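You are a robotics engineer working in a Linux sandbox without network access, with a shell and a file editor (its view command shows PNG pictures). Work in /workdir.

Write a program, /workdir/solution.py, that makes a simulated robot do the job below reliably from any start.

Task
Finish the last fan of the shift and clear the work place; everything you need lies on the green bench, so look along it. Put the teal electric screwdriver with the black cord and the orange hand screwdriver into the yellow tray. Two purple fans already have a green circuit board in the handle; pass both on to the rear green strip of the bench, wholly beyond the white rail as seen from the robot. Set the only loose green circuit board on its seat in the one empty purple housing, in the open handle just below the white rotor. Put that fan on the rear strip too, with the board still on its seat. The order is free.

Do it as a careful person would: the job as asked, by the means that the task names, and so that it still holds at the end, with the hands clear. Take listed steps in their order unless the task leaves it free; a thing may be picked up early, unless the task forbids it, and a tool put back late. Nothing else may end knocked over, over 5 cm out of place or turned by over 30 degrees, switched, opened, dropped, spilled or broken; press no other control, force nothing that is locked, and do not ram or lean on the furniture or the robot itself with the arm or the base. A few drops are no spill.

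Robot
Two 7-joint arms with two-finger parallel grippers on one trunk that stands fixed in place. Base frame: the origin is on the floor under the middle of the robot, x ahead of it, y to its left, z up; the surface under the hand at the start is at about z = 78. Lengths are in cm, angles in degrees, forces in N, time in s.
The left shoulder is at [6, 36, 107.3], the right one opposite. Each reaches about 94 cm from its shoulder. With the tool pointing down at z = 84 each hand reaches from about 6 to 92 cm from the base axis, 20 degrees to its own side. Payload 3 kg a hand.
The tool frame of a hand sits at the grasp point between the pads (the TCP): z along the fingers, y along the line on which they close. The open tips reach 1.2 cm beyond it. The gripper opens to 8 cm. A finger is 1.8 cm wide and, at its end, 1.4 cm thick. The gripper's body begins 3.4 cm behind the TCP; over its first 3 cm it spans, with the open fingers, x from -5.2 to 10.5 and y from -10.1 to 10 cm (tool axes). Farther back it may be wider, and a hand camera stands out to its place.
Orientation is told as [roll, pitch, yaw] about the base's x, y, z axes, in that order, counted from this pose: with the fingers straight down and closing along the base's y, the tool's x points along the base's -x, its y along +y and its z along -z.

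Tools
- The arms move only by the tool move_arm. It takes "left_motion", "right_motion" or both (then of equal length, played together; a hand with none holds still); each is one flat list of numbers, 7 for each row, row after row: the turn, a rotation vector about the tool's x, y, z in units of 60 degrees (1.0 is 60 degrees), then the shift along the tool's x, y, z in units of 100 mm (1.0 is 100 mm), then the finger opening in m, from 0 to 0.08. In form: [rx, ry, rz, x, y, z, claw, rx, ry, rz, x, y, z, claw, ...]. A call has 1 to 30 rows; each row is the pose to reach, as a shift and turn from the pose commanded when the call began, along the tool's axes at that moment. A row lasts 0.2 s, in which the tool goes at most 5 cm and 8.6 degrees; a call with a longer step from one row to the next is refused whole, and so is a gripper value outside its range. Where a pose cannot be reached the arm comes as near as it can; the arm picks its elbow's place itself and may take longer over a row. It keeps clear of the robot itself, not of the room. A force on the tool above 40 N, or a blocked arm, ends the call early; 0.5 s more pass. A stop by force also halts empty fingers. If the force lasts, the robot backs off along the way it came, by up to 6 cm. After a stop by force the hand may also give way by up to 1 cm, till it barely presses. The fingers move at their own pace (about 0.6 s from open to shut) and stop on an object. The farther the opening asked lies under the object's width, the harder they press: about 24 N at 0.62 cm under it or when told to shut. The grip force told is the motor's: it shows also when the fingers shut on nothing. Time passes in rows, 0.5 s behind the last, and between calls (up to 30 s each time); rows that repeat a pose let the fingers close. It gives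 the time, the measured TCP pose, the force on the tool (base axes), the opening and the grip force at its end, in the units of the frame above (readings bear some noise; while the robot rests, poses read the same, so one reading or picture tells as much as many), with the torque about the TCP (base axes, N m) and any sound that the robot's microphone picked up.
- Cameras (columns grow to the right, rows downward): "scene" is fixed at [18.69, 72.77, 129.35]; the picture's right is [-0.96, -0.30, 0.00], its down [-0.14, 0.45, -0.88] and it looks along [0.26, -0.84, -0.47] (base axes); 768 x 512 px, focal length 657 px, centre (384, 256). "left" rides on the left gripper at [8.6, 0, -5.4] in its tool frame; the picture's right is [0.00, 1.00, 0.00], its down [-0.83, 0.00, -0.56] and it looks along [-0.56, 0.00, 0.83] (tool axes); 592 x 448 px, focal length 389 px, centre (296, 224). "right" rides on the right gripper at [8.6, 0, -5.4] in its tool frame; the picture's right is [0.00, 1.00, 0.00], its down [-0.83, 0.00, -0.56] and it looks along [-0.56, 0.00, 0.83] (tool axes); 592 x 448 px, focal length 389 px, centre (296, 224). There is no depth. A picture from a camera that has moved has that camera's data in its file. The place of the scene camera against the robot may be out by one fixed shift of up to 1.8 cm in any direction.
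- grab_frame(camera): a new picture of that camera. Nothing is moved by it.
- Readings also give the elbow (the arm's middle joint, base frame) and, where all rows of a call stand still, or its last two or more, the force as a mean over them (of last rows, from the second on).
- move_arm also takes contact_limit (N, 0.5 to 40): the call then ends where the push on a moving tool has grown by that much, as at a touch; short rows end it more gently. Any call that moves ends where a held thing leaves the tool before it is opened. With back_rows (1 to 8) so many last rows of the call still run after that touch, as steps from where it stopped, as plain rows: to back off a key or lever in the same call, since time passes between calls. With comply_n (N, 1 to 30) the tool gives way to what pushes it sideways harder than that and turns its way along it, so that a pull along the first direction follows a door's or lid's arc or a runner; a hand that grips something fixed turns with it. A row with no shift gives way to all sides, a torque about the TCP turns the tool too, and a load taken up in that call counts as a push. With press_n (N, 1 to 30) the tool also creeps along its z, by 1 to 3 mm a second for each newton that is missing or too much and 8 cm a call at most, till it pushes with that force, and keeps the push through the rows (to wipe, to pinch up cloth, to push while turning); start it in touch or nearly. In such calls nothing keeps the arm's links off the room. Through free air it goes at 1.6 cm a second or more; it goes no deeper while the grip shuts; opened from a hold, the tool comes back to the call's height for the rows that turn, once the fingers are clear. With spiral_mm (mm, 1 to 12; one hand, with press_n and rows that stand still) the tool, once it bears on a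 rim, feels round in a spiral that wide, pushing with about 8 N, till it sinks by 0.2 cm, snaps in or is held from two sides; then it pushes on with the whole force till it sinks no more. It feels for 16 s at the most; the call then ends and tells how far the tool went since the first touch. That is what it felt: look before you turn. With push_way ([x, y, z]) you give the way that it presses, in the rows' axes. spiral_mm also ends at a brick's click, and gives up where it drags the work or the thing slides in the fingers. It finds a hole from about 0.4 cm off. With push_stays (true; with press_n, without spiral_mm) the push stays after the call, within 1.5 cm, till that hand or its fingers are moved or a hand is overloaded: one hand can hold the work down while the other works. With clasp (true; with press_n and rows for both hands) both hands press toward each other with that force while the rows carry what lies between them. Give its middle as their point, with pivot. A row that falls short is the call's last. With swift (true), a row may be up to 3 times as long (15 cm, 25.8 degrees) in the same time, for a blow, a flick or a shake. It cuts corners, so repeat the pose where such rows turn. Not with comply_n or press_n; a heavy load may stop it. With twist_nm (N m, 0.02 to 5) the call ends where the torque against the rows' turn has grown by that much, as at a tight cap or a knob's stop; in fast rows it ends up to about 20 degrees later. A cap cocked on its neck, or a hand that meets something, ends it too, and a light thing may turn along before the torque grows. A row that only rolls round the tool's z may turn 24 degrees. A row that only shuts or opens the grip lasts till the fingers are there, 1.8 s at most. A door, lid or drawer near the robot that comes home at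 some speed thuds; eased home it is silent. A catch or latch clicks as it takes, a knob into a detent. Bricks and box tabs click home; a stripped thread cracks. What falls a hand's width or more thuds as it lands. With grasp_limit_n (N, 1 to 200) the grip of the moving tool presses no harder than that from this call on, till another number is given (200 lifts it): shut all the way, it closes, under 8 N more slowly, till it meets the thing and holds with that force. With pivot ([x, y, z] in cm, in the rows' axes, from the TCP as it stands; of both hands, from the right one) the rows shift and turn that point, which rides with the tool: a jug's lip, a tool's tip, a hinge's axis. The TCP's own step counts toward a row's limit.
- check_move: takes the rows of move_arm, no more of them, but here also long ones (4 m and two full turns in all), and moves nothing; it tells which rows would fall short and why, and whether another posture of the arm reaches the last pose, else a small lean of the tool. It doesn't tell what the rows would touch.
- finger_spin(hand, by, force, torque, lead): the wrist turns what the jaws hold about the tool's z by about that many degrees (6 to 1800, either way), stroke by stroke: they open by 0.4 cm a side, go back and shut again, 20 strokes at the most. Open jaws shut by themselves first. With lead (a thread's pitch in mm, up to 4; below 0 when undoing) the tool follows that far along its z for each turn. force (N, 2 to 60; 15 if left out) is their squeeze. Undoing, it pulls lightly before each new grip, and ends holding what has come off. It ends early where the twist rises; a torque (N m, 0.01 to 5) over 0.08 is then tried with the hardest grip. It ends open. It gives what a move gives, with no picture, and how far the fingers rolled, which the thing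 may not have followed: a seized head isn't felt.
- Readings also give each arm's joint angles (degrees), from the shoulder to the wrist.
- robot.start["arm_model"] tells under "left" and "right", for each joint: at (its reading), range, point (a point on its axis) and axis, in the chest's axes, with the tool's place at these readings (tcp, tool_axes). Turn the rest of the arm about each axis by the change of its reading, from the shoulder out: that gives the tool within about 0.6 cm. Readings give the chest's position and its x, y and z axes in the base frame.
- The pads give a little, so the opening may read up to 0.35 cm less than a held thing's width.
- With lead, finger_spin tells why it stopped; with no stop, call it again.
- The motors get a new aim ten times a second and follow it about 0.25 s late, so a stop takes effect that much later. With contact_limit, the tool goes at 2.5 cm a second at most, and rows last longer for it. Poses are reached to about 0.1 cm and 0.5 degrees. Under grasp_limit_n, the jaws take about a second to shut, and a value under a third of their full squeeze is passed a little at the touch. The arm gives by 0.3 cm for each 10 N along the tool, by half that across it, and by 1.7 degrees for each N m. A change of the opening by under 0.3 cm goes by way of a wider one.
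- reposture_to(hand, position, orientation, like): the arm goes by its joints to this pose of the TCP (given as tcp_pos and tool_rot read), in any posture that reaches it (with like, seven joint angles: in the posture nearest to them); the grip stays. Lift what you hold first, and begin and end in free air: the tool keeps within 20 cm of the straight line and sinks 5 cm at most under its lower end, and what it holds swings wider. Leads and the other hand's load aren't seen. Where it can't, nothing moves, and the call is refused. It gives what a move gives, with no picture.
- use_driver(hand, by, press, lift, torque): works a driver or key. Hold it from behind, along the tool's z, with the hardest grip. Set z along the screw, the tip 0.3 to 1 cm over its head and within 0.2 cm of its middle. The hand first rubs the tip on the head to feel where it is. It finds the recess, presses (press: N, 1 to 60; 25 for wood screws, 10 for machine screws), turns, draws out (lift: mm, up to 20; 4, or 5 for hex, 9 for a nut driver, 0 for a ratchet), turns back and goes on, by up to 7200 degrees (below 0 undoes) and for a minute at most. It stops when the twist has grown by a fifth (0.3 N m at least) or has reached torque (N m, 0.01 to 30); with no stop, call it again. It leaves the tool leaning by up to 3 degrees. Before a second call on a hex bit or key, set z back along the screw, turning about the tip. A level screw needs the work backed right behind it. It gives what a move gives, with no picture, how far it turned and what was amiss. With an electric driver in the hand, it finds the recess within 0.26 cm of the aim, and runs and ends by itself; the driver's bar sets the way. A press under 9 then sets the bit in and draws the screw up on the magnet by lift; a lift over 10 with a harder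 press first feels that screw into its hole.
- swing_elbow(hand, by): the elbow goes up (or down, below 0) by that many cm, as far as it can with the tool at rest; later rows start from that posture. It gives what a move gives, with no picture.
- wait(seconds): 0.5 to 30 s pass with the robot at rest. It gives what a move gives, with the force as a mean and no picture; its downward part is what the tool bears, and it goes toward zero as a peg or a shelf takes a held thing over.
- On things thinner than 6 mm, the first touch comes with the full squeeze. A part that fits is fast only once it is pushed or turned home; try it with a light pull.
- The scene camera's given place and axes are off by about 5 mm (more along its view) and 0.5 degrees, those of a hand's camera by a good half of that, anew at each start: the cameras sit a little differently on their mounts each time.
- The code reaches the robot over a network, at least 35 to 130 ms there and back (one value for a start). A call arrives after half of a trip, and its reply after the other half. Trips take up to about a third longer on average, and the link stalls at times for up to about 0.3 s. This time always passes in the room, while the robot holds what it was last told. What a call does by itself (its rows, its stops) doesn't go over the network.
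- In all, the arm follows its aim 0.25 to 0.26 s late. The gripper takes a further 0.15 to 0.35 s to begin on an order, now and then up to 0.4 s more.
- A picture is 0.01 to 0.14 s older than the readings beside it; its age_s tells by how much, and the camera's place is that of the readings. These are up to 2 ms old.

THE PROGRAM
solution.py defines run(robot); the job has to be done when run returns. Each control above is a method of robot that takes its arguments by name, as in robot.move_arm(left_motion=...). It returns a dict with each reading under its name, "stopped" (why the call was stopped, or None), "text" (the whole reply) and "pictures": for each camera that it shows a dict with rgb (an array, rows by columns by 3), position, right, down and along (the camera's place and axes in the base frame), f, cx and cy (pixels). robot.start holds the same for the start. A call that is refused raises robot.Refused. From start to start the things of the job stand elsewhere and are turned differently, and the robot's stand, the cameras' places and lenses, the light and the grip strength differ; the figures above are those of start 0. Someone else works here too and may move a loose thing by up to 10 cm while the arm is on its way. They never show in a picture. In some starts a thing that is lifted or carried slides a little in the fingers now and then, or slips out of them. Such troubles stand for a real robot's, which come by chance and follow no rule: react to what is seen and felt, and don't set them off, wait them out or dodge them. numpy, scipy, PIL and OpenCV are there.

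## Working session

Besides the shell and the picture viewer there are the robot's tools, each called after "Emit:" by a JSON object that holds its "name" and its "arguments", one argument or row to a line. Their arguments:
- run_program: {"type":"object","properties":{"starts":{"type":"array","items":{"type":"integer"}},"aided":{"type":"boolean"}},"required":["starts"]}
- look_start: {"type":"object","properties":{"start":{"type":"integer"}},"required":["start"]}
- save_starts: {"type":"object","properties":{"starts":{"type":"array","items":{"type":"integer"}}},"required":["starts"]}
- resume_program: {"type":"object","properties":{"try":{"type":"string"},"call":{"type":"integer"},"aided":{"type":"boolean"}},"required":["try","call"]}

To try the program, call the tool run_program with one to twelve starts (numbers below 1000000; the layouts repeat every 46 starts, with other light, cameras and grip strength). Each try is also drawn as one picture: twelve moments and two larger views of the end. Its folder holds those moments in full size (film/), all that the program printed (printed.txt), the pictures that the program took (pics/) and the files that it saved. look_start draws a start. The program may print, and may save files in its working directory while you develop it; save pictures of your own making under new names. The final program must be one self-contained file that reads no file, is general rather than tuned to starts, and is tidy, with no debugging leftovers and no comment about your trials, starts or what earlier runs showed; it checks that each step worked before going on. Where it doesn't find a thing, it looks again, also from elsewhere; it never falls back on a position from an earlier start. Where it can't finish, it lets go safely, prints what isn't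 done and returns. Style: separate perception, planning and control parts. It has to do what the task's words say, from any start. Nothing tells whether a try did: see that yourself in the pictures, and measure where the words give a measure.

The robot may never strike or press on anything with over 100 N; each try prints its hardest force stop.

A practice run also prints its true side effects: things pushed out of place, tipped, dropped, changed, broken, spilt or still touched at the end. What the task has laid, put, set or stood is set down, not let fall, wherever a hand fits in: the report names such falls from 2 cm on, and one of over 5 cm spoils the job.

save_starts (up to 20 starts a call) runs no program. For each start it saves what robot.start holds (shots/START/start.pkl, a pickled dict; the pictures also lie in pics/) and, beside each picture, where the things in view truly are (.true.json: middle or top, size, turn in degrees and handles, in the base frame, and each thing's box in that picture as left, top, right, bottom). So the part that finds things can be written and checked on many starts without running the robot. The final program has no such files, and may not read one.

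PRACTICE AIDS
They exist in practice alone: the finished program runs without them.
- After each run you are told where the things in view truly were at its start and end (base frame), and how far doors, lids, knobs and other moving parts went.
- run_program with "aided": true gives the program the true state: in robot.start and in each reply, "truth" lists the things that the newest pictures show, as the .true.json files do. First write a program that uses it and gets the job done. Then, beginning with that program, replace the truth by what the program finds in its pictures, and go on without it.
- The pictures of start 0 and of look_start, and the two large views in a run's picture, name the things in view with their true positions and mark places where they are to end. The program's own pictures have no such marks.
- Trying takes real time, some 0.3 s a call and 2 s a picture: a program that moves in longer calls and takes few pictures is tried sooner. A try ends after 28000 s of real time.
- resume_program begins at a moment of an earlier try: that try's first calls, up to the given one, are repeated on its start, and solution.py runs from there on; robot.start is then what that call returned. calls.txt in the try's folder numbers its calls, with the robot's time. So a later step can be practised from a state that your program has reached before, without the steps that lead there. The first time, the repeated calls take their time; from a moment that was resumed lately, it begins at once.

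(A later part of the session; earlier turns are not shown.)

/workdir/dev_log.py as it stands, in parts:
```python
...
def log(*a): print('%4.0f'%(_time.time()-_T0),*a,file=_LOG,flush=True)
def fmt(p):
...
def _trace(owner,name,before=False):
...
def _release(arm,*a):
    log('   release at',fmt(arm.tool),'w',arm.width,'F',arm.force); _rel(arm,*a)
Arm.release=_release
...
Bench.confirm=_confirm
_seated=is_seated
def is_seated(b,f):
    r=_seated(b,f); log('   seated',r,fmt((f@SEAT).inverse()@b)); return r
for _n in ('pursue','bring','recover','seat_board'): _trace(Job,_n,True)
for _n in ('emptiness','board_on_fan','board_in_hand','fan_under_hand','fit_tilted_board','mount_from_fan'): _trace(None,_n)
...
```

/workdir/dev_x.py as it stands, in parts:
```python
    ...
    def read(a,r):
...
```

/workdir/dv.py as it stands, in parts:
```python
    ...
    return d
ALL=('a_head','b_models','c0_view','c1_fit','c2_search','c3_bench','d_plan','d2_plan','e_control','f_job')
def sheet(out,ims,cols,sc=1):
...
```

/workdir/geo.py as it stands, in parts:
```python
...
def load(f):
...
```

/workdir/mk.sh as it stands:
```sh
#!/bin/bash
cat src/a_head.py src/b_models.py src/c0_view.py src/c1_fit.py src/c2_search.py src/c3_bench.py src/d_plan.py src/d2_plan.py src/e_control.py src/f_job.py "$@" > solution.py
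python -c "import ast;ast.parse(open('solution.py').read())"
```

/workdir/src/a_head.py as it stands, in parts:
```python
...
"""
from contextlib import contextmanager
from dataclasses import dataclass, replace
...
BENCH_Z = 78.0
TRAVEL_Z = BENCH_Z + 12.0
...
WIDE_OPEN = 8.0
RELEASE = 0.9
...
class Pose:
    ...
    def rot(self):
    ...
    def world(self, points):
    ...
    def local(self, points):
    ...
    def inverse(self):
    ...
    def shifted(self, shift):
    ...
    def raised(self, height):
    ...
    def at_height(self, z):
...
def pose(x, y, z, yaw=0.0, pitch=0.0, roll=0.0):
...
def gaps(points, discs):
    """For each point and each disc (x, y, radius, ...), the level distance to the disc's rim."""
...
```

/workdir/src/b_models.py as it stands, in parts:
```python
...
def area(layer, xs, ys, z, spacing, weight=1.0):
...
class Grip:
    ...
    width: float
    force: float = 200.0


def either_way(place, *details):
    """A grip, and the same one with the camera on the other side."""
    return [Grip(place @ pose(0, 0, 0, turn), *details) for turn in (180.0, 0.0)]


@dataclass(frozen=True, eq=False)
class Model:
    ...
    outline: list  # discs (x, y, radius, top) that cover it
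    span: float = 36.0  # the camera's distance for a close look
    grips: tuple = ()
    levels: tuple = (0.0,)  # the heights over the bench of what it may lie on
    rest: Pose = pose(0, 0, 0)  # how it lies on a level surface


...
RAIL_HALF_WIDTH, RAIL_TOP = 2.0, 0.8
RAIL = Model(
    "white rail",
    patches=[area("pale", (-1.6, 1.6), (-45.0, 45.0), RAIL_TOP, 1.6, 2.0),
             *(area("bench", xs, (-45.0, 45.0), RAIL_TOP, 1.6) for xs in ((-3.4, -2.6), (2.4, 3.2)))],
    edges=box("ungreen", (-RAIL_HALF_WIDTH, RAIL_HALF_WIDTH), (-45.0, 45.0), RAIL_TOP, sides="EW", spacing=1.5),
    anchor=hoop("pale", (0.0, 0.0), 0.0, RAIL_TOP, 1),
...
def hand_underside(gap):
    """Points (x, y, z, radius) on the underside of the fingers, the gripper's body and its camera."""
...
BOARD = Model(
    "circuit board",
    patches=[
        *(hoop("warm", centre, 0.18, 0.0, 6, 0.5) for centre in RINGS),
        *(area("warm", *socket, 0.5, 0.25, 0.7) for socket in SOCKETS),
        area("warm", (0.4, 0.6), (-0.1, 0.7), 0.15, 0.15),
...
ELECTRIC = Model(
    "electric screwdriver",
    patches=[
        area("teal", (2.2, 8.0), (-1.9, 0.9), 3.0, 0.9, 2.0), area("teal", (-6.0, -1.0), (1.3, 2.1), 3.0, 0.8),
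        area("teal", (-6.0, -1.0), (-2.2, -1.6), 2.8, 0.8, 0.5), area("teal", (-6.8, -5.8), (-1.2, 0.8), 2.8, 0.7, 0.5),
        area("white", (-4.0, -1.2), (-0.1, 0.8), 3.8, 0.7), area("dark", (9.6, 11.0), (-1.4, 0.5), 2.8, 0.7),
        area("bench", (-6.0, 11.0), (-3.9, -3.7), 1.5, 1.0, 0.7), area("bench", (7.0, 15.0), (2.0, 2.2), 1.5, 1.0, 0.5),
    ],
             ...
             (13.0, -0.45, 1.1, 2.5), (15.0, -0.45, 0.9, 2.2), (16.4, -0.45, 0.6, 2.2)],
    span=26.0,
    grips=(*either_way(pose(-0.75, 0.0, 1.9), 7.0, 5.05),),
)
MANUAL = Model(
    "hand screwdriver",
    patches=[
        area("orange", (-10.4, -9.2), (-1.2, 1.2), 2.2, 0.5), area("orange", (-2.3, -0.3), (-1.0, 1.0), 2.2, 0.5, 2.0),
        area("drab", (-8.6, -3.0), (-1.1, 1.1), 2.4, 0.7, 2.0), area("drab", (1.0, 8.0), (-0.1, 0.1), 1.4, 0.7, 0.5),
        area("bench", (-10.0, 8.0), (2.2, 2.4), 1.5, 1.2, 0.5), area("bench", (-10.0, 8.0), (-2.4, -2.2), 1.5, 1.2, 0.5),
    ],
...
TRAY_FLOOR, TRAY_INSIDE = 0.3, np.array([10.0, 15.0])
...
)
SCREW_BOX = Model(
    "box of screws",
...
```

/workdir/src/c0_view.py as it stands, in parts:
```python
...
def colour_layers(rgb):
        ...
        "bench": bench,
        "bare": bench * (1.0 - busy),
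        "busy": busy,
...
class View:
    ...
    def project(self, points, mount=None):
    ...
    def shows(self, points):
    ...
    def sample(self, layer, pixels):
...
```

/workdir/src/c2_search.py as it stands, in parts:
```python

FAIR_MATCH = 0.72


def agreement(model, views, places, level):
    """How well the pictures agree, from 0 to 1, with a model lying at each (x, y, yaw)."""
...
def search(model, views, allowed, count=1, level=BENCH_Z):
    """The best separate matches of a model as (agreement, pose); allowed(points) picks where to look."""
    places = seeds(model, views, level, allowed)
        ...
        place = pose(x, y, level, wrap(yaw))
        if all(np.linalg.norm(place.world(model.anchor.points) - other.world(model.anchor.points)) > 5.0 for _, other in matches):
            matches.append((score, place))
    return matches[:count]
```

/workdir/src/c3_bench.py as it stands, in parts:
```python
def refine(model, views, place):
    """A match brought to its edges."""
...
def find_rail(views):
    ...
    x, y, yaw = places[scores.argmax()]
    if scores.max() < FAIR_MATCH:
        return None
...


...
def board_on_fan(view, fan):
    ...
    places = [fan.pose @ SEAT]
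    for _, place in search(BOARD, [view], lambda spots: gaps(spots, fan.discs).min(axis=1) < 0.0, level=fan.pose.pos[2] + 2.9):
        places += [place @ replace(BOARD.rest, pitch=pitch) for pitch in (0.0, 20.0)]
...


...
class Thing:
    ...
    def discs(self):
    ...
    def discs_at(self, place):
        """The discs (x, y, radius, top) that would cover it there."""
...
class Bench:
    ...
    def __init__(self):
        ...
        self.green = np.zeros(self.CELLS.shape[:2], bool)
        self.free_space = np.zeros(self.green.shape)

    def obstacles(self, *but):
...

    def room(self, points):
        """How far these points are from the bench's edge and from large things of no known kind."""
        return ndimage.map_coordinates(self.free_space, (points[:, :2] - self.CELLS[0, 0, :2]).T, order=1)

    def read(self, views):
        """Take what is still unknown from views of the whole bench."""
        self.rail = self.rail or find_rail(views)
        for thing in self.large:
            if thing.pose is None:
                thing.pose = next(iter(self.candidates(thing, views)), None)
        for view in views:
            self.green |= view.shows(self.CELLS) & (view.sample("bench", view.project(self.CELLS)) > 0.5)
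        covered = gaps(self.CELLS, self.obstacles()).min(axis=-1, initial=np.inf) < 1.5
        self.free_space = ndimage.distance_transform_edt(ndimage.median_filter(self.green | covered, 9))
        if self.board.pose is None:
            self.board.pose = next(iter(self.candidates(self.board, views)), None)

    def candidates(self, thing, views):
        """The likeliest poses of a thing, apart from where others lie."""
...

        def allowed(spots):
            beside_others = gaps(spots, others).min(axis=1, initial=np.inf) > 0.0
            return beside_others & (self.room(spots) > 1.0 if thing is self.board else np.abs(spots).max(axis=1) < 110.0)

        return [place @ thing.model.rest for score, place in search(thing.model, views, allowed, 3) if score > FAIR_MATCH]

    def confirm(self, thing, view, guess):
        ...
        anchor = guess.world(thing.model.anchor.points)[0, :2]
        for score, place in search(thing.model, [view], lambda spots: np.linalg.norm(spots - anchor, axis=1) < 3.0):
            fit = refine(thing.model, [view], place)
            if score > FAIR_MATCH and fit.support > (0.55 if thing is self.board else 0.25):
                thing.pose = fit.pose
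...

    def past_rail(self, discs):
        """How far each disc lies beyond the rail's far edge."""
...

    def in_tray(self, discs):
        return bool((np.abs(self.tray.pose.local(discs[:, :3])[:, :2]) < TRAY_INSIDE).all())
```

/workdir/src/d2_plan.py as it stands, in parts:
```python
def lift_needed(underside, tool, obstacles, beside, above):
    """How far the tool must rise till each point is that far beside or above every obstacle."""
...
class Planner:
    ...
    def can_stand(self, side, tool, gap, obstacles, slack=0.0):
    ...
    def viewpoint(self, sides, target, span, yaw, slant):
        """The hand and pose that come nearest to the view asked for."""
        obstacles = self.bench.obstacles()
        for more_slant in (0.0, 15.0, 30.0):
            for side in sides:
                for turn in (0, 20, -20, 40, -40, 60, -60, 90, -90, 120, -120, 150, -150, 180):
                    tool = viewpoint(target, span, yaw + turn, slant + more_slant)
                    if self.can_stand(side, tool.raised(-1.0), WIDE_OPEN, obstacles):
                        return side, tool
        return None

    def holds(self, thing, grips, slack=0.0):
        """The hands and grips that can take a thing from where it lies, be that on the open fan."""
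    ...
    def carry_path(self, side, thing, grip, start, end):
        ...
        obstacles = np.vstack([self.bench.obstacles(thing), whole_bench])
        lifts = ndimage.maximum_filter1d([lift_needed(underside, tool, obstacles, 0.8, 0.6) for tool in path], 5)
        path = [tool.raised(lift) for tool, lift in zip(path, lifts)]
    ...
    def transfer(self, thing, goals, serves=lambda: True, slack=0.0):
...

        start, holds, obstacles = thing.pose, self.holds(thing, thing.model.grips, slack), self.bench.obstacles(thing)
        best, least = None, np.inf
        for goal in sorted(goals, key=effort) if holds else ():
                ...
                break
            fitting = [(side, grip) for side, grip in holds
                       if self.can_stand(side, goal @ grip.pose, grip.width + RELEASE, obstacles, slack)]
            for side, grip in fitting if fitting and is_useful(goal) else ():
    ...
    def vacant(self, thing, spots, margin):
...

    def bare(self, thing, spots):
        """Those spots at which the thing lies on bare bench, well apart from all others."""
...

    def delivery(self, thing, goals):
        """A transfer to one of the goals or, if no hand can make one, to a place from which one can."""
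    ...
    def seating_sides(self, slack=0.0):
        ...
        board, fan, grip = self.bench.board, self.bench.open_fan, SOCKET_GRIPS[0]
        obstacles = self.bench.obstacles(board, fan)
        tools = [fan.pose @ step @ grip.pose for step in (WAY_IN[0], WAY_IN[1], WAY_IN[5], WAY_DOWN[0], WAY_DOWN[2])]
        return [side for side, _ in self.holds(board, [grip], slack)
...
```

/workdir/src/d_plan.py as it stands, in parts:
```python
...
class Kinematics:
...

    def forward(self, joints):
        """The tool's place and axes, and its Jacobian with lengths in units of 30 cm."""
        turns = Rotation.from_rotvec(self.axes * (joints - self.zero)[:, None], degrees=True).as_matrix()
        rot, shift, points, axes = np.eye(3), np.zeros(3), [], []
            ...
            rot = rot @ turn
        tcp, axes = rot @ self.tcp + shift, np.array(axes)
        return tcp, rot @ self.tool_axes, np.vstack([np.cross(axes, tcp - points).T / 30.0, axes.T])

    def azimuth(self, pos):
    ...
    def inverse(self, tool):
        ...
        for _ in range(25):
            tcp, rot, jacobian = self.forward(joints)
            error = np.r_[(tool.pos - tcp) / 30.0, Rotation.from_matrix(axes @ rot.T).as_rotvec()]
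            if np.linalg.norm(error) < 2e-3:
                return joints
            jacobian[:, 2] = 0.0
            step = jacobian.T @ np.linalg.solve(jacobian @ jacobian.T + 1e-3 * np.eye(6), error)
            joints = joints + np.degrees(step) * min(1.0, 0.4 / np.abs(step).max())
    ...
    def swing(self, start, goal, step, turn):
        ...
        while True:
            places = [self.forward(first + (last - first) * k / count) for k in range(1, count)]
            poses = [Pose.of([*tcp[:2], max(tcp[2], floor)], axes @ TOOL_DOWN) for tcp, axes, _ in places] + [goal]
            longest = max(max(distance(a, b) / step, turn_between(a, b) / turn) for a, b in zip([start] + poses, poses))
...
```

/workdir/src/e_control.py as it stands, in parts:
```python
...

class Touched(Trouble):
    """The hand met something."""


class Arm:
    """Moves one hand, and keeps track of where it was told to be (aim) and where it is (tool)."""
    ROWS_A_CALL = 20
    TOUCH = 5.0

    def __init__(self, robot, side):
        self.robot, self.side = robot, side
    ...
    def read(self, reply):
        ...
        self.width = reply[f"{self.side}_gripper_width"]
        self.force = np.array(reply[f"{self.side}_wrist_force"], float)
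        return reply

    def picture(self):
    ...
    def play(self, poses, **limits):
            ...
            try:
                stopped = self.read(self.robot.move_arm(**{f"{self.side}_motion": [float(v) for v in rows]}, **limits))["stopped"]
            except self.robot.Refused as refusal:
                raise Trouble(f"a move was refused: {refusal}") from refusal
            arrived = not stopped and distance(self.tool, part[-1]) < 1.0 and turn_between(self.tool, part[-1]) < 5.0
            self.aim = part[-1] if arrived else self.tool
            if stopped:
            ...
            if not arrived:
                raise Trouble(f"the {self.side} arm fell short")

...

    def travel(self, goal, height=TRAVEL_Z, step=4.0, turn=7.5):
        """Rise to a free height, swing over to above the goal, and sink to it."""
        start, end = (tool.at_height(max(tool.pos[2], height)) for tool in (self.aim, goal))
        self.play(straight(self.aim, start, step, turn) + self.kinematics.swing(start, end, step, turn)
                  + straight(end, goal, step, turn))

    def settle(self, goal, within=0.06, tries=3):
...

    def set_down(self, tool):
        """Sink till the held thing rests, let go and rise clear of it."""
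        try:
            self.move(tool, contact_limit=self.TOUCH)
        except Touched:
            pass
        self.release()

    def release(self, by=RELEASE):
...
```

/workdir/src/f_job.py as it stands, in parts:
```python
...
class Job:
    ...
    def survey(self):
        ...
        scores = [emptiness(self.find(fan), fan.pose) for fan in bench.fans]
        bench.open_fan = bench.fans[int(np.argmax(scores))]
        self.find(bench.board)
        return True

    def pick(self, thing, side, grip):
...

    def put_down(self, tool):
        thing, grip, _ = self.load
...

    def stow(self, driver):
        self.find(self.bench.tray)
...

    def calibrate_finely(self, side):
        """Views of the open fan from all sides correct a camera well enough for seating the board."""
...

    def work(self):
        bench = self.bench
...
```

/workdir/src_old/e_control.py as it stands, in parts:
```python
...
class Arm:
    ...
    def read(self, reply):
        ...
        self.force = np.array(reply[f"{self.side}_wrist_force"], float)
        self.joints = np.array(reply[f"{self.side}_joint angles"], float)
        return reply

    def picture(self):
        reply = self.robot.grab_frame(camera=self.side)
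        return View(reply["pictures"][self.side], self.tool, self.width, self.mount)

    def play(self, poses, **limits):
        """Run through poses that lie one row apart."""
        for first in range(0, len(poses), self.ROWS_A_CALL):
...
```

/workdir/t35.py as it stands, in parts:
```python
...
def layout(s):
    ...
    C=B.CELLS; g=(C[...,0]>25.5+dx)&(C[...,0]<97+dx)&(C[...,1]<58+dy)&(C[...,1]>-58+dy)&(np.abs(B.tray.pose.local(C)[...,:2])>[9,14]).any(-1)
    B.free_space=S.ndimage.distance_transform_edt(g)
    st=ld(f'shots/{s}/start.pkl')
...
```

```bash
cd /workdir && cp -r src src_v23 && python - <<'E'
def sub(f,a,b,n=1):
    s=open('src/'+f+'.py').read(); assert s.count(a)>=1,(f,a); open('src/'+f+'.py','w').write(s.replace(a,b) if n==0 else s.replace(a,b,n))
sub('a_head','from contextlib import contextmanager','from contextlib import contextmanager, suppress')
# models
sub('b_models','''        area("bench", (-6.0, 11.0), (-3.9, -3.7), 1.5, 1.0, 0.7), area("bench", (7.0, 15.0), (2.0, 2.2), 1.5, 1.0, 0.5),''',
 '''        area("ground", (-6.0, 11.0), (-3.9, -3.7), 1.5, 1.0, 0.7), area("ground", (7.0, 15.0), (2.0, 2.2), 1.5, 1.0, 0.5),''')
sub('b_models','''        area("bench", (-10.0, 8.0), (2.2, 2.4), 1.5, 1.2, 0.5), area("bench", (-10.0, 8.0), (-2.4, -2.2), 1.5, 1.2, 0.5),''',
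 '''        area("ground", (-10.0, 8.0), (2.2, 2.4), 1.5, 1.2, 0.5), area("ground", (-10.0, 8.0), (-2.4, -2.2), 1.5, 1.2, 0.5),''')
sub('b_models','''    span: float = 36.0  # the camera's distance for a close look
''','''    span: float = 36.0  # the camera's distance for a close look
    pass_mark: float = 0.72  # the least agreement of a match
''')
sub('b_models','''    span=26.0,
''','''    span=26.0,
    pass_mark=0.62,
''')
sub('b_models','''SCREW_BOX = Model(''','''# Slantwise and side by side, the screwdrivers lie flat in the tray, with room around them for the fingers.
TRAY_LAYOUT = {MANUAL: [pose(5.2, 2.7, TRAY_FLOOR, -74.6)],
               ELECTRIC: [pose(-1.1, -2.1, TRAY_FLOOR, 116.0), pose(-2.2, 2.1, TRAY_FLOOR, -64.5)]}
SCREW_BOX = Model(''')
sub('c0_view','''        "bare": bench''','''        "ground": np.maximum(bench, yellow),
        "bare": bench''')
sub('c2_search','''FAIR_MATCH = 0.72


''','')
sub('c3_bench','scores.max() < FAIR_MATCH','scores.max() < RAIL.pass_mark')
sub('c3_bench','''        self.rail = self.rail or find_rail(views)
        for thing in self.large:
            if thing.pose is None:
                thing.pose = next(iter(self.candidates(thing, views)), None)
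        for view in views:
            self.green |= view.shows(self.CELLS) & (view.sample("bench", view.project(self.CELLS)) > 0.5)
''','''        self.rail = self.rail or find_rail(views)
        for view in views:
            self.green |= view.shows(self.CELLS) & (view.sample("bench", view.project(self.CELLS)) > 0.5)
        cells = cv2.findNonZero(cv2.medianBlur(self.green.astype(np.uint8), 5))
        if cells is not None:
            cv2.fillConvexPoly(self.top, cv2.convexHull(cells), 1.0)
        for thing in self.large:
            if thing.pose is None:
                thing.pose = next(iter(self.candidates(thing, views)), None)
''')
sub('c3_bench','''        self.free_space = np.zeros(self.green.shape)
''','''        self.top, self.free_space = np.zeros(self.green.shape), np.zeros(self.green.shape)
''')
sub('c3_bench','''    def room(self, points):
        """How far these points are from the bench's edge and from large things of no known kind."""
        return ndimage.map_coordinates(self.free_space, (points[:, :2] - self.CELLS[0, 0, :2]).T, order=1)
''','''    def map_values(self, chart, points):
        return ndimage.map_coordinates(chart, (points[:, :2] - self.CELLS[0, 0, :2]).T, order=1)

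    def room(self, points):
        """How far these points are from the bench's edge and from large things of no known kind."""
        return self.map_values(self.free_space, points)
''')
sub('c3_bench','''(self.room(spots) > 1.0 if thing is self.board else np.abs(spots).max(axis=1) < 110.0)''','''(self.room(spots) > 1.0 if thing is self.board else self.map_values(self.top, spots) > 0.9)''')
sub('c3_bench','''        return [place @ thing.model.rest for score, place in search(thing.model, views, allowed, 3) if score > FAIR_MATCH]''',
'''        return [place @ thing.model.rest for place in search(thing.model, views, allowed, 3)]''')
sub('c3_bench','''        for score, place in search(thing.model, [view], lambda spots: np.linalg.norm(spots - anchor, axis=1) < 3.0):
            fit = refine(thing.model, [view], place)
            if score > FAIR_MATCH and fit.support''','''        for place in search(thing.model, [view], lambda spots: np.linalg.norm(spots - anchor, axis=1) < 3.0):
            fit = refine(thing.model, [view], place)
            if fit.support''')
sub('c3_bench','''    for _, place in search(BOARD, [view], lambda spots: gaps(spots, fan.discs).min(axis=1) < 0.0, level=fan.pose.pos[2] + 2.9):''',
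'''    for place in search(replace(BOARD, pass_mark=0.0), [view], lambda spots: gaps(spots, fan.discs).min(axis=1) < 0.0,
                        level=fan.pose.pos[2] + 2.9):''')
sub('c2_search','''"""The best separate matches of a model as (agreement, pose); allowed(points) picks where to look."""''','''"""The poses of a model's best separate matches; allowed(points) picks where to look."""''')
sub('c2_search','''        if all(np.linalg.norm(place.world(model.anchor.points) - other.world(model.anchor.points)) > 5.0 for _, other in matches):
            matches.append((score, place))''','''        anchor = place.world(model.anchor.points)
        if score > model.pass_mark and all(np.linalg.norm(anchor - other.world(model.anchor.points)) > 5.0 for other in matches):
            matches.append(place)''')
sub('c3_bench','''    def in_tray(self, discs):''','''    def short_of_rail(self, discs):
        """How far each disc lies before the rail's near edge."""
        return -self.rail.local(discs[:, :3])[:, 0] - discs[:, 2] - RAIL_HALF_WIDTH

    def touches_rail(self, discs):
        return bool((np.maximum(self.past_rail(discs), self.short_of_rail(discs)) < 0.0).any())

    def in_tray(self, discs):''')
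# planner
sub('d2_plan','''        for more_slant in (0.0, 15.0, 30.0):
            for side in sides:
                for turn in (0, 20, -20, 40, -40, 60, -60, 90, -90, 120, -120, 150, -150, 180):
                    tool = viewpoint(target, span, yaw + turn, slant + more_slant)
                    if self.can_stand(side, tool.raised(-1.0), WIDE_OPEN, obstacles):
                        return side, tool''','''        for more_slant, slack in ((0.0, 8.0), (0.0, 0.0), (15.0, 0.0), (30.0, 0.0)):
            for side in sides:
                for turn in (0, 20, -20, 40, -40, 60, -60, 90, -90, 120, -120, 150, -150, 180):
                    tool = viewpoint(target, span, yaw + turn, slant + more_slant)
                    if self.can_stand(side, tool.raised(-1.0), WIDE_OPEN, obstacles, slack):
                        return side, tool''')
sub('d2_plan','obstacles, 0.8, 0.6)','obstacles, 0.6, 0.6)')
s=open('src/d2_plan.py').read()
a=s.index('    def bare(self'); b=s.index('    def delivery(')
s=s[:a]+'''    def bare(self, thing, spots, margin):
        """Those spots at which the thing lies on bare bench, with a margin from all others."""
        return self.vacant(thing, [spot for spot, discs in zip(spots, map(thing.discs_at, spots))
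                                   if (self.bench.room(discs) - discs[:, 2]).min() > margin - 1.5], margin)

    def tray_spots(self, driver):
        """A screwdriver's places in the tray or, should the other one be in the way, places near them."""
        spots = [self.bench.tray.pose @ pose(0, 0, 0, turn) @ spot for turn in (0.0, 180.0) for spot in TRAY_LAYOUT[driver.model]]
        nearby = [spot @ pose(x, y, 0.0, turn) for spot in spots for x in (-0.7, 0.0, 0.7) for y in range(-3, 4) for turn in range(-12, 13, 4)]
        return self.vacant(driver, spots, 0.8) or self.vacant(driver, nearby, 0.3)

    def rear_spots(self, fan):
        spots = [self.bench.rail @ pose(0.0, y, 0.0, yaw) for y in np.arange(-50.0, 50.0, 2.0) for yaw in np.arange(0.0, 360.0, 30.0)]
        spots = [spot.shifted(self.bench.rail.rot[:, 0] * (self.RAIL_MARGIN - self.bench.past_rail(fan.discs_at(spot)).min()))
                 for spot in spots]
        return self.bare(fan, spots, 2.5)

    def work_spots(self, thing):
        """Bare places on the robot's side of the rail."""
        steps = np.arange(-45.0, 45.1, 3.0)
        points = np.array([(x, y) for x in steps for y in steps]) + thing.pose.pos[:2]
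        spots = [pose(x, y, BENCH_Z, thing.pose.yaw + turn) @ thing.model.rest
                 for x, y in points[self.bench.room(points) > 1.0] for turn in (0, 30, -30, 75, -75, 180)]
        return self.bare(thing, [spot for spot in spots if self.bench.short_of_rail(thing.discs_at(spot)).min() > 2.0], 1.5)

'''+s[b:]
open('src/d2_plan.py','w').write(s)
sub('d2_plan','''        obstacles = self.bench.obstacles(board, fan)
        tools =''','''        if self.bench.touches_rail(fan.discs[:1]):
            return []
        obstacles = self.bench.obstacles(board, fan)
        tools =''')
E
sed -i 's/B.free_space=S.ndimage.distance_transform_edt(g)/B.free_space=S.ndimage.distance_transform_edt(g); B.top=g*1.0/' t35.py
(python t35.py 0 1 2 3 4 5 6 7 8 9 > o1.txt 2>&1 &  python t35.py 10 11 12 13 14 15 16 17 18 19 > o2.txt 2>&1; wait); cat o1.txt o2.txt
```

```text
 0 | f l(82,28,-90)h2.2t6 | f l(82,16,-90)h2.2t3 | b l | f r(79,-8,30)h2.2t26 | h r(48,-34,14)h4.6t90 | e l(30,-8,97)h2.2t0 r(49,-42,25)h4.6t73 3s
 1 | f l(82,28,-90)h2.2t6 | f l(82,16,-90)h2.2t3 | b f: r(42,17,53)h2.2t30 r | f l(81,48,60)h2.2t7 | h r(53,-45,-166)h4.6t75 | e l(30,-8,97)h2.2t0 r(49,-39,25)h4.6t72 6s
 2 | f l(87,28,-90)h2.2t6 | f l(87,16,-90)h2.2t3 | b l | f l(82,46,180)h2.2t48 | h r(49,-44,95)h4.6t6 | e l(35,-11,97)h2.2t0 r(56,-44,106)h4.6t9 11s
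 3 | f l(82,28,-90)h2.2t6 | f l(82,16,-90)h2.2t3 | b f: r(35,1,-61)h2.2t30 rl | f r(81,0,-60)h2.2t1 | h r(57,-38,-84)h4.6t0 | e l(30,-8,97)h2.2t0 r(50,-42,107)h4.6t10 3s
 4 | f l(87,38,-90)h2.2t6 | f l(87,26,-90)h2.2t3 | b f: r(46,17,-68)h2.2t0 r | f l(87,14,-90)h2.2t22 | h l(53,-24,14)h4.6t171 | e r(54,-32,25)h4.6t72 2s
 5 | f l(87,32,-90)h2.2t6 | f l(87,20,-90)h2.2t3 | b f: r(46,7,-135)h2.2t0 r | f r(84,-16,-150)h2.2t15 | h r(64,-34,-79)h4.6t71 | e l(35,-15,97)h2.2t0 r(58,-39,112)h4.6t15 3s
 6 | f l(82,28,-90)h2.2t6 | f l(82,16,-90)h2.2t3 | b f: r(38,4,-170)h2.2t0 r | f l(77,2,180)h2.2t10 | h l(41,30,-88)h2.2t0 r(48,-34,14)h4.6t102 | e l(30,-8,97)h2.2t0 r(49,-42,25)h4.6t72 3s
 7 | f l(87,32,-90)h2.2t6 | f l(87,20,-90)h2.2t3 | b f: r(60,11,-154)h2.2t30 l | f r(84,-16,-150)h2.2t4 | h l(53,-29,14)h4.6t82 | e l(35,-15,97)h2.2t0 r(54,-37,25)h4.6t72 8s
 8 | f l(87,38,-90)h2.2t6 | f l(87,26,-90)h2.2t3 | b l | f l(87,14,-90)h2.2t55 | h r(53,-24,14)h4.6t11 | e r(54,-32,25)h4.6t72 7s
 9 | f l(87,38,-90)h2.2t6 | f l(87,26,-90)h2.2t3 | b r | f l(86,12,-120)h2.2t10 | h r(60,-32,-82)h4.6t82 | e r(53,-36,109)h4.6t12 1s
10 | f l(77,32,-90)h2.2t6 | f l(77,20,-90)h2.2t3 | b rl | f r(72,6,0)h2.2t1 | h r(51,-36,-77)h4.6t3 | e l(25,-3,97)h2.2t0 r(45,-40,114)h4.6t17 2s
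11 | f l(77,42,-90)h2.2t6 | f l(77,30,-90)h2.2t3 | b f: r(48,9,-89)h2.2t0 r | f NONE | h r(40,-26,104)h4.8t76 | e l(47,-25,115)h4.6t18 2s
12 | f l(77,32,-90)h2.2t6 | f l(77,20,-90)h2.2t3 | b f: r(30,5,-88)h2.2t0 r | f r(77,4,-90)h2.2t2 | h r(32,20,128)h2.2t0 l(43,-32,12)h4.6t116 | e l(25,-3,97)h2.2t0 r(43,-39,23)h4.6t74 3s
13 | f l(77,32,-90)h2.2t6 | f l(77,20,-90)h2.2t3 | b f: r(30,4,-32)h2.2t75 l | f r(74,6,-30)h3.6t2 | h r(48,-40,-166)h4.6t6 | e l(44,-33,25)h4.6t72 8s
14 | f l(82,28,-90)h2.2t6 | f l(82,16,-90)h2.2t3 | b f: r(35,0,-59)h2.2t30 l | f r(81,0,-60)h2.2t1 | h r(48,-34,14)h4.6t53 | e l(30,-8,97)h2.2t0 r(49,-42,25)h4.6t72 2s
15 | f l(77,32,-90)h2.2t6 | f l(77,20,-90)h2.2t3 | b r | f r(77,4,-90)h2.2t9 | h r(48,-40,-166)h4.6t64 | e l(44,-34,25)h4.6t72 2s
16 | f l(77,32,-90)h2.2t6 | f l(77,20,-90)h2.2t3 | b l | f l(76,10,90)h2.2t4 | h r(43,-29,14)h4.6t74 | e l(25,-3,97)h2.2t0 r(44,-37,25)h4.6t72 2s
17 | f l(87,28,-90)h2.2t6 | f l(87,16,-90)h2.2t3 | b r | f r(87,-14,-90)h2.2t1 | h r(53,-34,14)h4.6t60 | e l(35,-11,97)h2.2t0 r(54,-42,25)h4.6t72 2s
18 | f l(87,32,-90)h2.2t6 | f l(87,20,-90)h2.2t3 | b f: r(38,9,143)h2.2t75 l | f r(82,-16,180)h3.6t37 | h r(58,-40,-166)h4.6t6 | e l(35,-15,97)h2.2t0 r(54,-34,25)h4.6t72 16s
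19 | f l(87,32,-90)h2.2t6 | f l(87,20,-90)h2.2t3 | b l | f r(82,-8,0)h2.2t79 | h r(53,-29,14)h4.6t75 | e l(35,-15,97)h2.2t0 r(54,-37,25)h4.6t72 7s
```

```bash
cd /workdir && cat > t41.py <<'E'
from t35 import *
B,P=layout(11)
for f in B.fans[:2]: show(P,f,P.delivery(f,P.rear_spots(f)))
th,t=P.seating_aid(); print(show(P,th,t), t.grip.pose.yaw); B.board.pose=None
f=B.fans[2]; print(P.holds(f,f.model.grips)); sp=P.rear_spots(f); print(len(sp))
for side in P.reaches:
  for g in f.model.grips:
    tool=f.pose@g.pose
    print(side,g.pose.yaw,S.lift_needed(S.hand_underside(g.opening),tool,B.obstacles(f),.3,.3),P.reaches[side].slack(tool),sum(P.can_stand(side,s@g.pose,5.1,B.obstacles(f)) for s in sp))
E
python t41.py
```

```text
 r(48,9,-89)h2.2t0 -90.00000000000001
[]
317
right -90.00000000000001 1.5 48.45620857496151 190
right 90.0 1.5 48.459097749298934 200
left -90.00000000000001 1.5 23.523942630539096 103
left 90.0 1.5 23.553184754345295 111
```

```bash
cd /workdir && python - <<'E'
def sub(f,a,b,n=1):
    s=open('src/'+f+'.py').read(); assert s.count(a)>=1,(f,a); open('src/'+f+'.py','w').write(s.replace(a,b) if n==0 else s.replace(a,b,n))
sub('b_models','''    force: float = 200.0

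''','''    force: float = 200.0

    @cached_property
    def snug(self):
        """The same grip for tight places."""
        return replace(self, opening=min(self.opening, self.width + RELEASE))

''')
sub('d2_plan','''        start, holds, obstacles = thing.pose, self.holds(thing, thing.model.grips, slack), self.bench.obstacles(thing)
''','''        start, grips, obstacles = thing.pose, thing.model.grips, self.bench.obstacles(thing)
        holds = self.holds(thing, grips, slack) or self.holds(thing, [grip.snug for grip in grips], slack)
''')
sub('d2_plan','''            fitting = [(side, grip) for side, grip in holds
                       if self.can_stand(side, goal @ grip.pose, grip.width + RELEASE, obstacles, slack)]''',
'''            fitting = [(side, grip) for side, grip in holds if self.can_stand(side, goal @ grip.pose, grip.opening, obstacles, slack)]''')
# kinematics: elbow
sub('d_plan','''    def forward(self, joints):
        """The tool's place and axes, and its Jacobian with lengths in units of 30 cm."""
''','''    def chain(self, joints):
        """A point on each joint's axis, the axes, and the tool's place and axes."""
''')
sub('d_plan','''        tcp, axes = rot @ self.tcp + shift, np.array(axes)
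        return tcp, rot @ self.tool_axes, np.vstack([np.cross(axes, tcp - points).T / 30.0, axes.T])
''','''        return np.array(points), np.array(axes), rot @ self.tcp + shift, rot @ self.tool_axes

    def elbow_height(self, joints):
        return self.chain(joints)[0][3, 2]
''')
sub('d_plan','''            tcp, rot, jacobian = self.forward(joints)
''','''            points, hinges, tcp, rot = self.chain(joints)
''')
sub('d_plan','''            jacobian[:, 2] = 0.0
''','''            jacobian = np.vstack([np.cross(hinges, tcp - points).T / 30.0, hinges.T])
            jacobian[:, 2] = 0.0
''')
sub('d_plan','''            places = [self.forward(first + (last - first) * k / count) for k in range(1, count)]''','''            places = [self.chain(first + (last - first) * k / count)[2:] for k in range(1, count)]''')
sub('d_plan','for tcp, axes, _ in places]','for tcp, axes in places]')
# control
sub('e_control','''class Touched(Trouble):
    """The hand met something."""
''','''class Touched(Trouble):
    """The hand met something."""


class FellShort(Trouble):
    """The arm's posture kept it from a pose."""
''')
sub('e_control','''        self.force = np.array(reply[f"{self.side}_wrist_force"], float)
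        return reply
''','''        self.joints = np.array(reply[f"{self.side}_joint angles"], float)
        return reply

    def order(self, control, **arguments):
        try:
            return self.read(control(**arguments))["stopped"]
        except self.robot.Refused as refusal:
            raise Trouble(f"a move was refused: {refusal}") from refusal
''')
sub('e_control','''            try:
                stopped = self.read(self.robot.move_arm(**{f"{self.side}_motion": [float(v) for v in rows]}, **limits))["stopped"]
            except self.robot.Refused as refusal:
                raise Trouble(f"a move was refused: {refusal}") from refusal
''','''            stopped = self.order(self.robot.move_arm, **{f"{self.side}_motion": [float(v) for v in rows]}, **limits)
''')
sub('e_control','''raise Trouble(f"the {self.side} arm fell short")''','''raise FellShort(f"the {self.side} arm fell short")''')
sub('e_control','''    def travel(self, goal, height=TRAVEL_Z, step=4.0, turn=7.5):
        """Rise to a free height, swing over to above the goal, and sink to it."""
        start, end = (tool.at_height(max(tool.pos[2], height)) for tool in (self.aim, goal))
        self.play(straight(self.aim, start, step, turn) + self.kinematics.swing(start, end, step, turn)
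                  + straight(end, goal, step, turn))
''','''    def travel(self, goal, step=4.0, turn=7.5):
        """Rise to a free height, swing over to above the goal, and sink to it."""
        start, end = (tool.at_height(max(tool.pos[2], TRAVEL_Z)) for tool in (self.aim, goal))
        self.play(straight(self.aim, start, step, turn) + self.kinematics.swing(start, end, step, turn)
                  + straight(end, goal, step, turn))
        self.raise_elbow()

    def raise_elbow(self):
        """Keep the elbow about as high as the plans take it to be."""
        planned = self.kinematics.inverse(self.aim)
        sag = 0.0 if planned is None else self.kinematics.elbow_height(planned) - self.kinematics.elbow_height(self.joints)
        if sag > self.ELBOW_SAG:
            with suppress(Trouble):
                self.order(self.robot.swing_elbow, hand=self.side, by=float(sag))

    def unwind(self, goal):
        """Rise into free air and go to a pose by the joints, in the posture that the plans count on."""
        with suppress(FellShort):
            self.move(self.aim.at_height(max(self.aim.pos[2], TRAVEL_Z + 12.0)))
        self.order(self.robot.reposture_to, hand=self.side, position=goal.pos.tolist(),
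                   orientation=[float(goal.roll), float(goal.pitch), float(goal.yaw)], like=self.kinematics.inverse(goal).tolist())
        self.aim = self.tool
''')
sub('e_control','''    TOUCH = 5.0
''','''    TOUCH = 5.0
    ELBOW_SAG = 6.0
''')
sub('e_control','''    def set_down(self, tool):
        """Sink till the held thing rests, let go and rise clear of it."""
        try:
            self.move(tool, contact_limit=self.TOUCH)
        except Touched:
            pass
        self.release()
''','''    def set_down(self, tool, leeway):
        """Sink till the held thing rests, let go and rise clear of it; it may rest leeway cm higher than planned."""
        with suppress(Touched):
            self.move(tool, contact_limit=self.TOUCH)
        if self.tool.pos[2] - tool.pos[2] > leeway:
            raise Touched("the held thing met something on its way down")
        self.release()
''')
# job
s=open('src/f_job.py').read()
a=s.index('    def put_down(self'); b=s.index('    def stow(')
s=s[:a]+'''    def put_down(self, tool, leeway=np.inf):
        thing, grip, _ = self.load
        self.busy.set_down(tool, leeway)
        thing.pose, self.load = tool @ grip.pose.inverse(), None

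    def bring(self, thing, transfer):
        if not transfer:
            raise Impasse(f"no hand has a way to move the {thing.model.name}")
        self.pick(thing, transfer.side, transfer.grip)
        self.carry(transfer.goal @ transfer.grip.pose)
        self.put_down(transfer.goal @ transfer.grip.pose, leeway=1.2)

    def give_back(self):
        """Put the load back where it came from or, failing that, down where it is."""
        origin = self.load[2]
        try:
            self.carry(origin)
        except Slipped:
            raise
        except Trouble:
            origin = self.busy.aim.at_height(origin.pos[2])
        self.put_down(origin)

    def recover(self, trouble):
        """Leave the hand empty, clear and in a good posture."""
        arm = self.busy
        if self.load and not isinstance(trouble, Slipped):
            with suppress(Trouble):
                self.give_back()
        if self.load:
            thing, grip, _ = self.load
            place, self.load = arm.tool @ grip.pose.inverse(), None
            thing.pose = pose(*place.pos[:2], BENCH_Z, place.yaw) @ thing.model.rest
        with suppress(Trouble):
            arm.release()
        if isinstance(trouble, FellShort):
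            with suppress(Trouble):
                arm.unwind(self.mirrored(arm.side, self.PARKED))

'''+s[b:]
a=s.index('    def work(self')
s=s[:a]+'''    def chores(self):
        bench = self.bench
        finished = [fan for fan in bench.fans if fan is not bench.open_fan]
        finished.sort(key=lambda fan: -fan.pose.pos[1])
        return {
            "first finished fan onto the rear strip": lambda: self.pass_on(finished[0]),
            "second finished fan onto the rear strip": lambda: self.pass_on(finished[1]),
            "board onto its seat": self.fit_board,
            "last fan onto the rear strip": self.pass_on_last_fan,
            "hand screwdriver into the tray": lambda: self.stow(bench.drivers[0]),
            "electric screwdriver into the tray": lambda: self.stow(bench.drivers[1]),
        }

    def work(self):
        """Go round the chores till one whole round finds them all done."""
        self.pursue("survey of the bench, and with it the whole job", self.survey)
        chores = self.chores() if self.bench.open_fan else {}
        for _ in range(self.ROUNDS):
            if all([self.pursue(name, chore) for name, chore in chores.items()]):
                break
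        try:
            self.park()
        except Trouble as trouble:
            self.recover(trouble)


def run(robot):
    job = Job(robot)
    job.work()
    left_over = [name for name, done in job.done.items() if not done]
    print("Not done: " + "; ".join(left_over) if left_over else "All done.")
'''
s=s.replace('''    def calibrate_finely(self''','''    def pass_on_last_fan(self):
        if not self.done["board onto its seat"]:
            raise Impasse("its board is not seated")
        return self.pass_on(self.bench.open_fan)

    def calibrate_finely(self''')
s=s.replace('''        bench.open_fan = bench.fans[int(np.argmax(scores))]
        self.find(bench.board)
''','''        bench.open_fan = bench.fans[int(np.argmax(scores))]
        with suppress(Impasse):
            self.find(bench.board)
''')
open('src/f_job.py','w').write(s)
s=open('dev_log.py').read()
s=s.replace(",'F',arm.force","")
s=s.replace("_seated=is_seated",'''_re=Arm.raise_elbow
def _raise(arm):
    K=arm.kinematics; q=K.inverse(arm.aim); sag=99 if q is None else K.elbow_height(q)-K.elbow_height(arm.joints)
    _re(arm)
    if sag>3: log('   sag %.1f'%sag,arm.side,fmt(arm.aim),arm.joints.round().astype(int).tolist(),None if q is None else q.round().astype(int).tolist())
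Arm.raise_elbow=_raise
_trace(Arm,'unwind',True)
_rec=Job.recover
def _recover(job,t):
    log('   TROUBLE',type(t).__name__,str(t)[:140],fmt(job.busy.tool),job.busy.joints.round().astype(int).tolist()); _rec(job,t)
Job.recover=_recover
_seated=is_seated''').replace("'pursue','bring','recover','seat_board'","'pursue','bring','seat_board'")
open('dev_log.py','w').write(s)
E
./mk.sh dev_log.py; python t35.py 11 0 12 6; grep -n "PARKED\|def park" src/*.py
```

```text
11 | f l(77,42,-90)h2.2t6 | f l(77,30,-90)h2.2t3 | b f: r(36,27,-59)h2.2t30 r | f r(76,10,-60)h2.2t1 | h r(40,-26,104)h4.6t76 | e l(47,-25,115)h4.6t18 2s
 0 | f l(82,28,-90)h2.2t6 | f l(82,16,-90)h2.2t3 | b l | f r(79,-8,30)h2.2t26 | h r(48,-34,14)h4.6t90 | e l(30,-8,97)h2.2t0 r(49,-42,25)h4.6t73 3s
12 | f l(77,32,-90)h2.2t6 | f l(77,20,-90)h2.2t3 | b f: r(30,5,-88)h2.2t0 r | f r(77,4,-90)h2.2t2 | h r(32,20,128)h2.2t0 l(43,-32,12)h4.6t116 | e l(25,-3,97)h2.2t0 r(43,-39,23)h4.6t74 3s
 6 | f l(82,28,-90)h2.2t6 | f l(82,16,-90)h2.2t3 | b f: r(38,4,-170)h2.2t0 r | f l(77,2,180)h2.2t10 | h l(41,30,-88)h2.2t0 r(48,-34,14)h4.6t102 | e l(30,-8,97)h2.2t0 r(49,-42,25)h4.6t72 3s
src/f_job.py:18:    PARKED = (42, 58, 112, 0, 0)
src/f_job.py:35:    def park(self):
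src/f_job.py:37:        self.busy.travel(self.mirrored(self.busy.side, self.PARKED))
src/f_job.py:161:                arm.unwind(self.mirrored(arm.side, self.PARKED))
```

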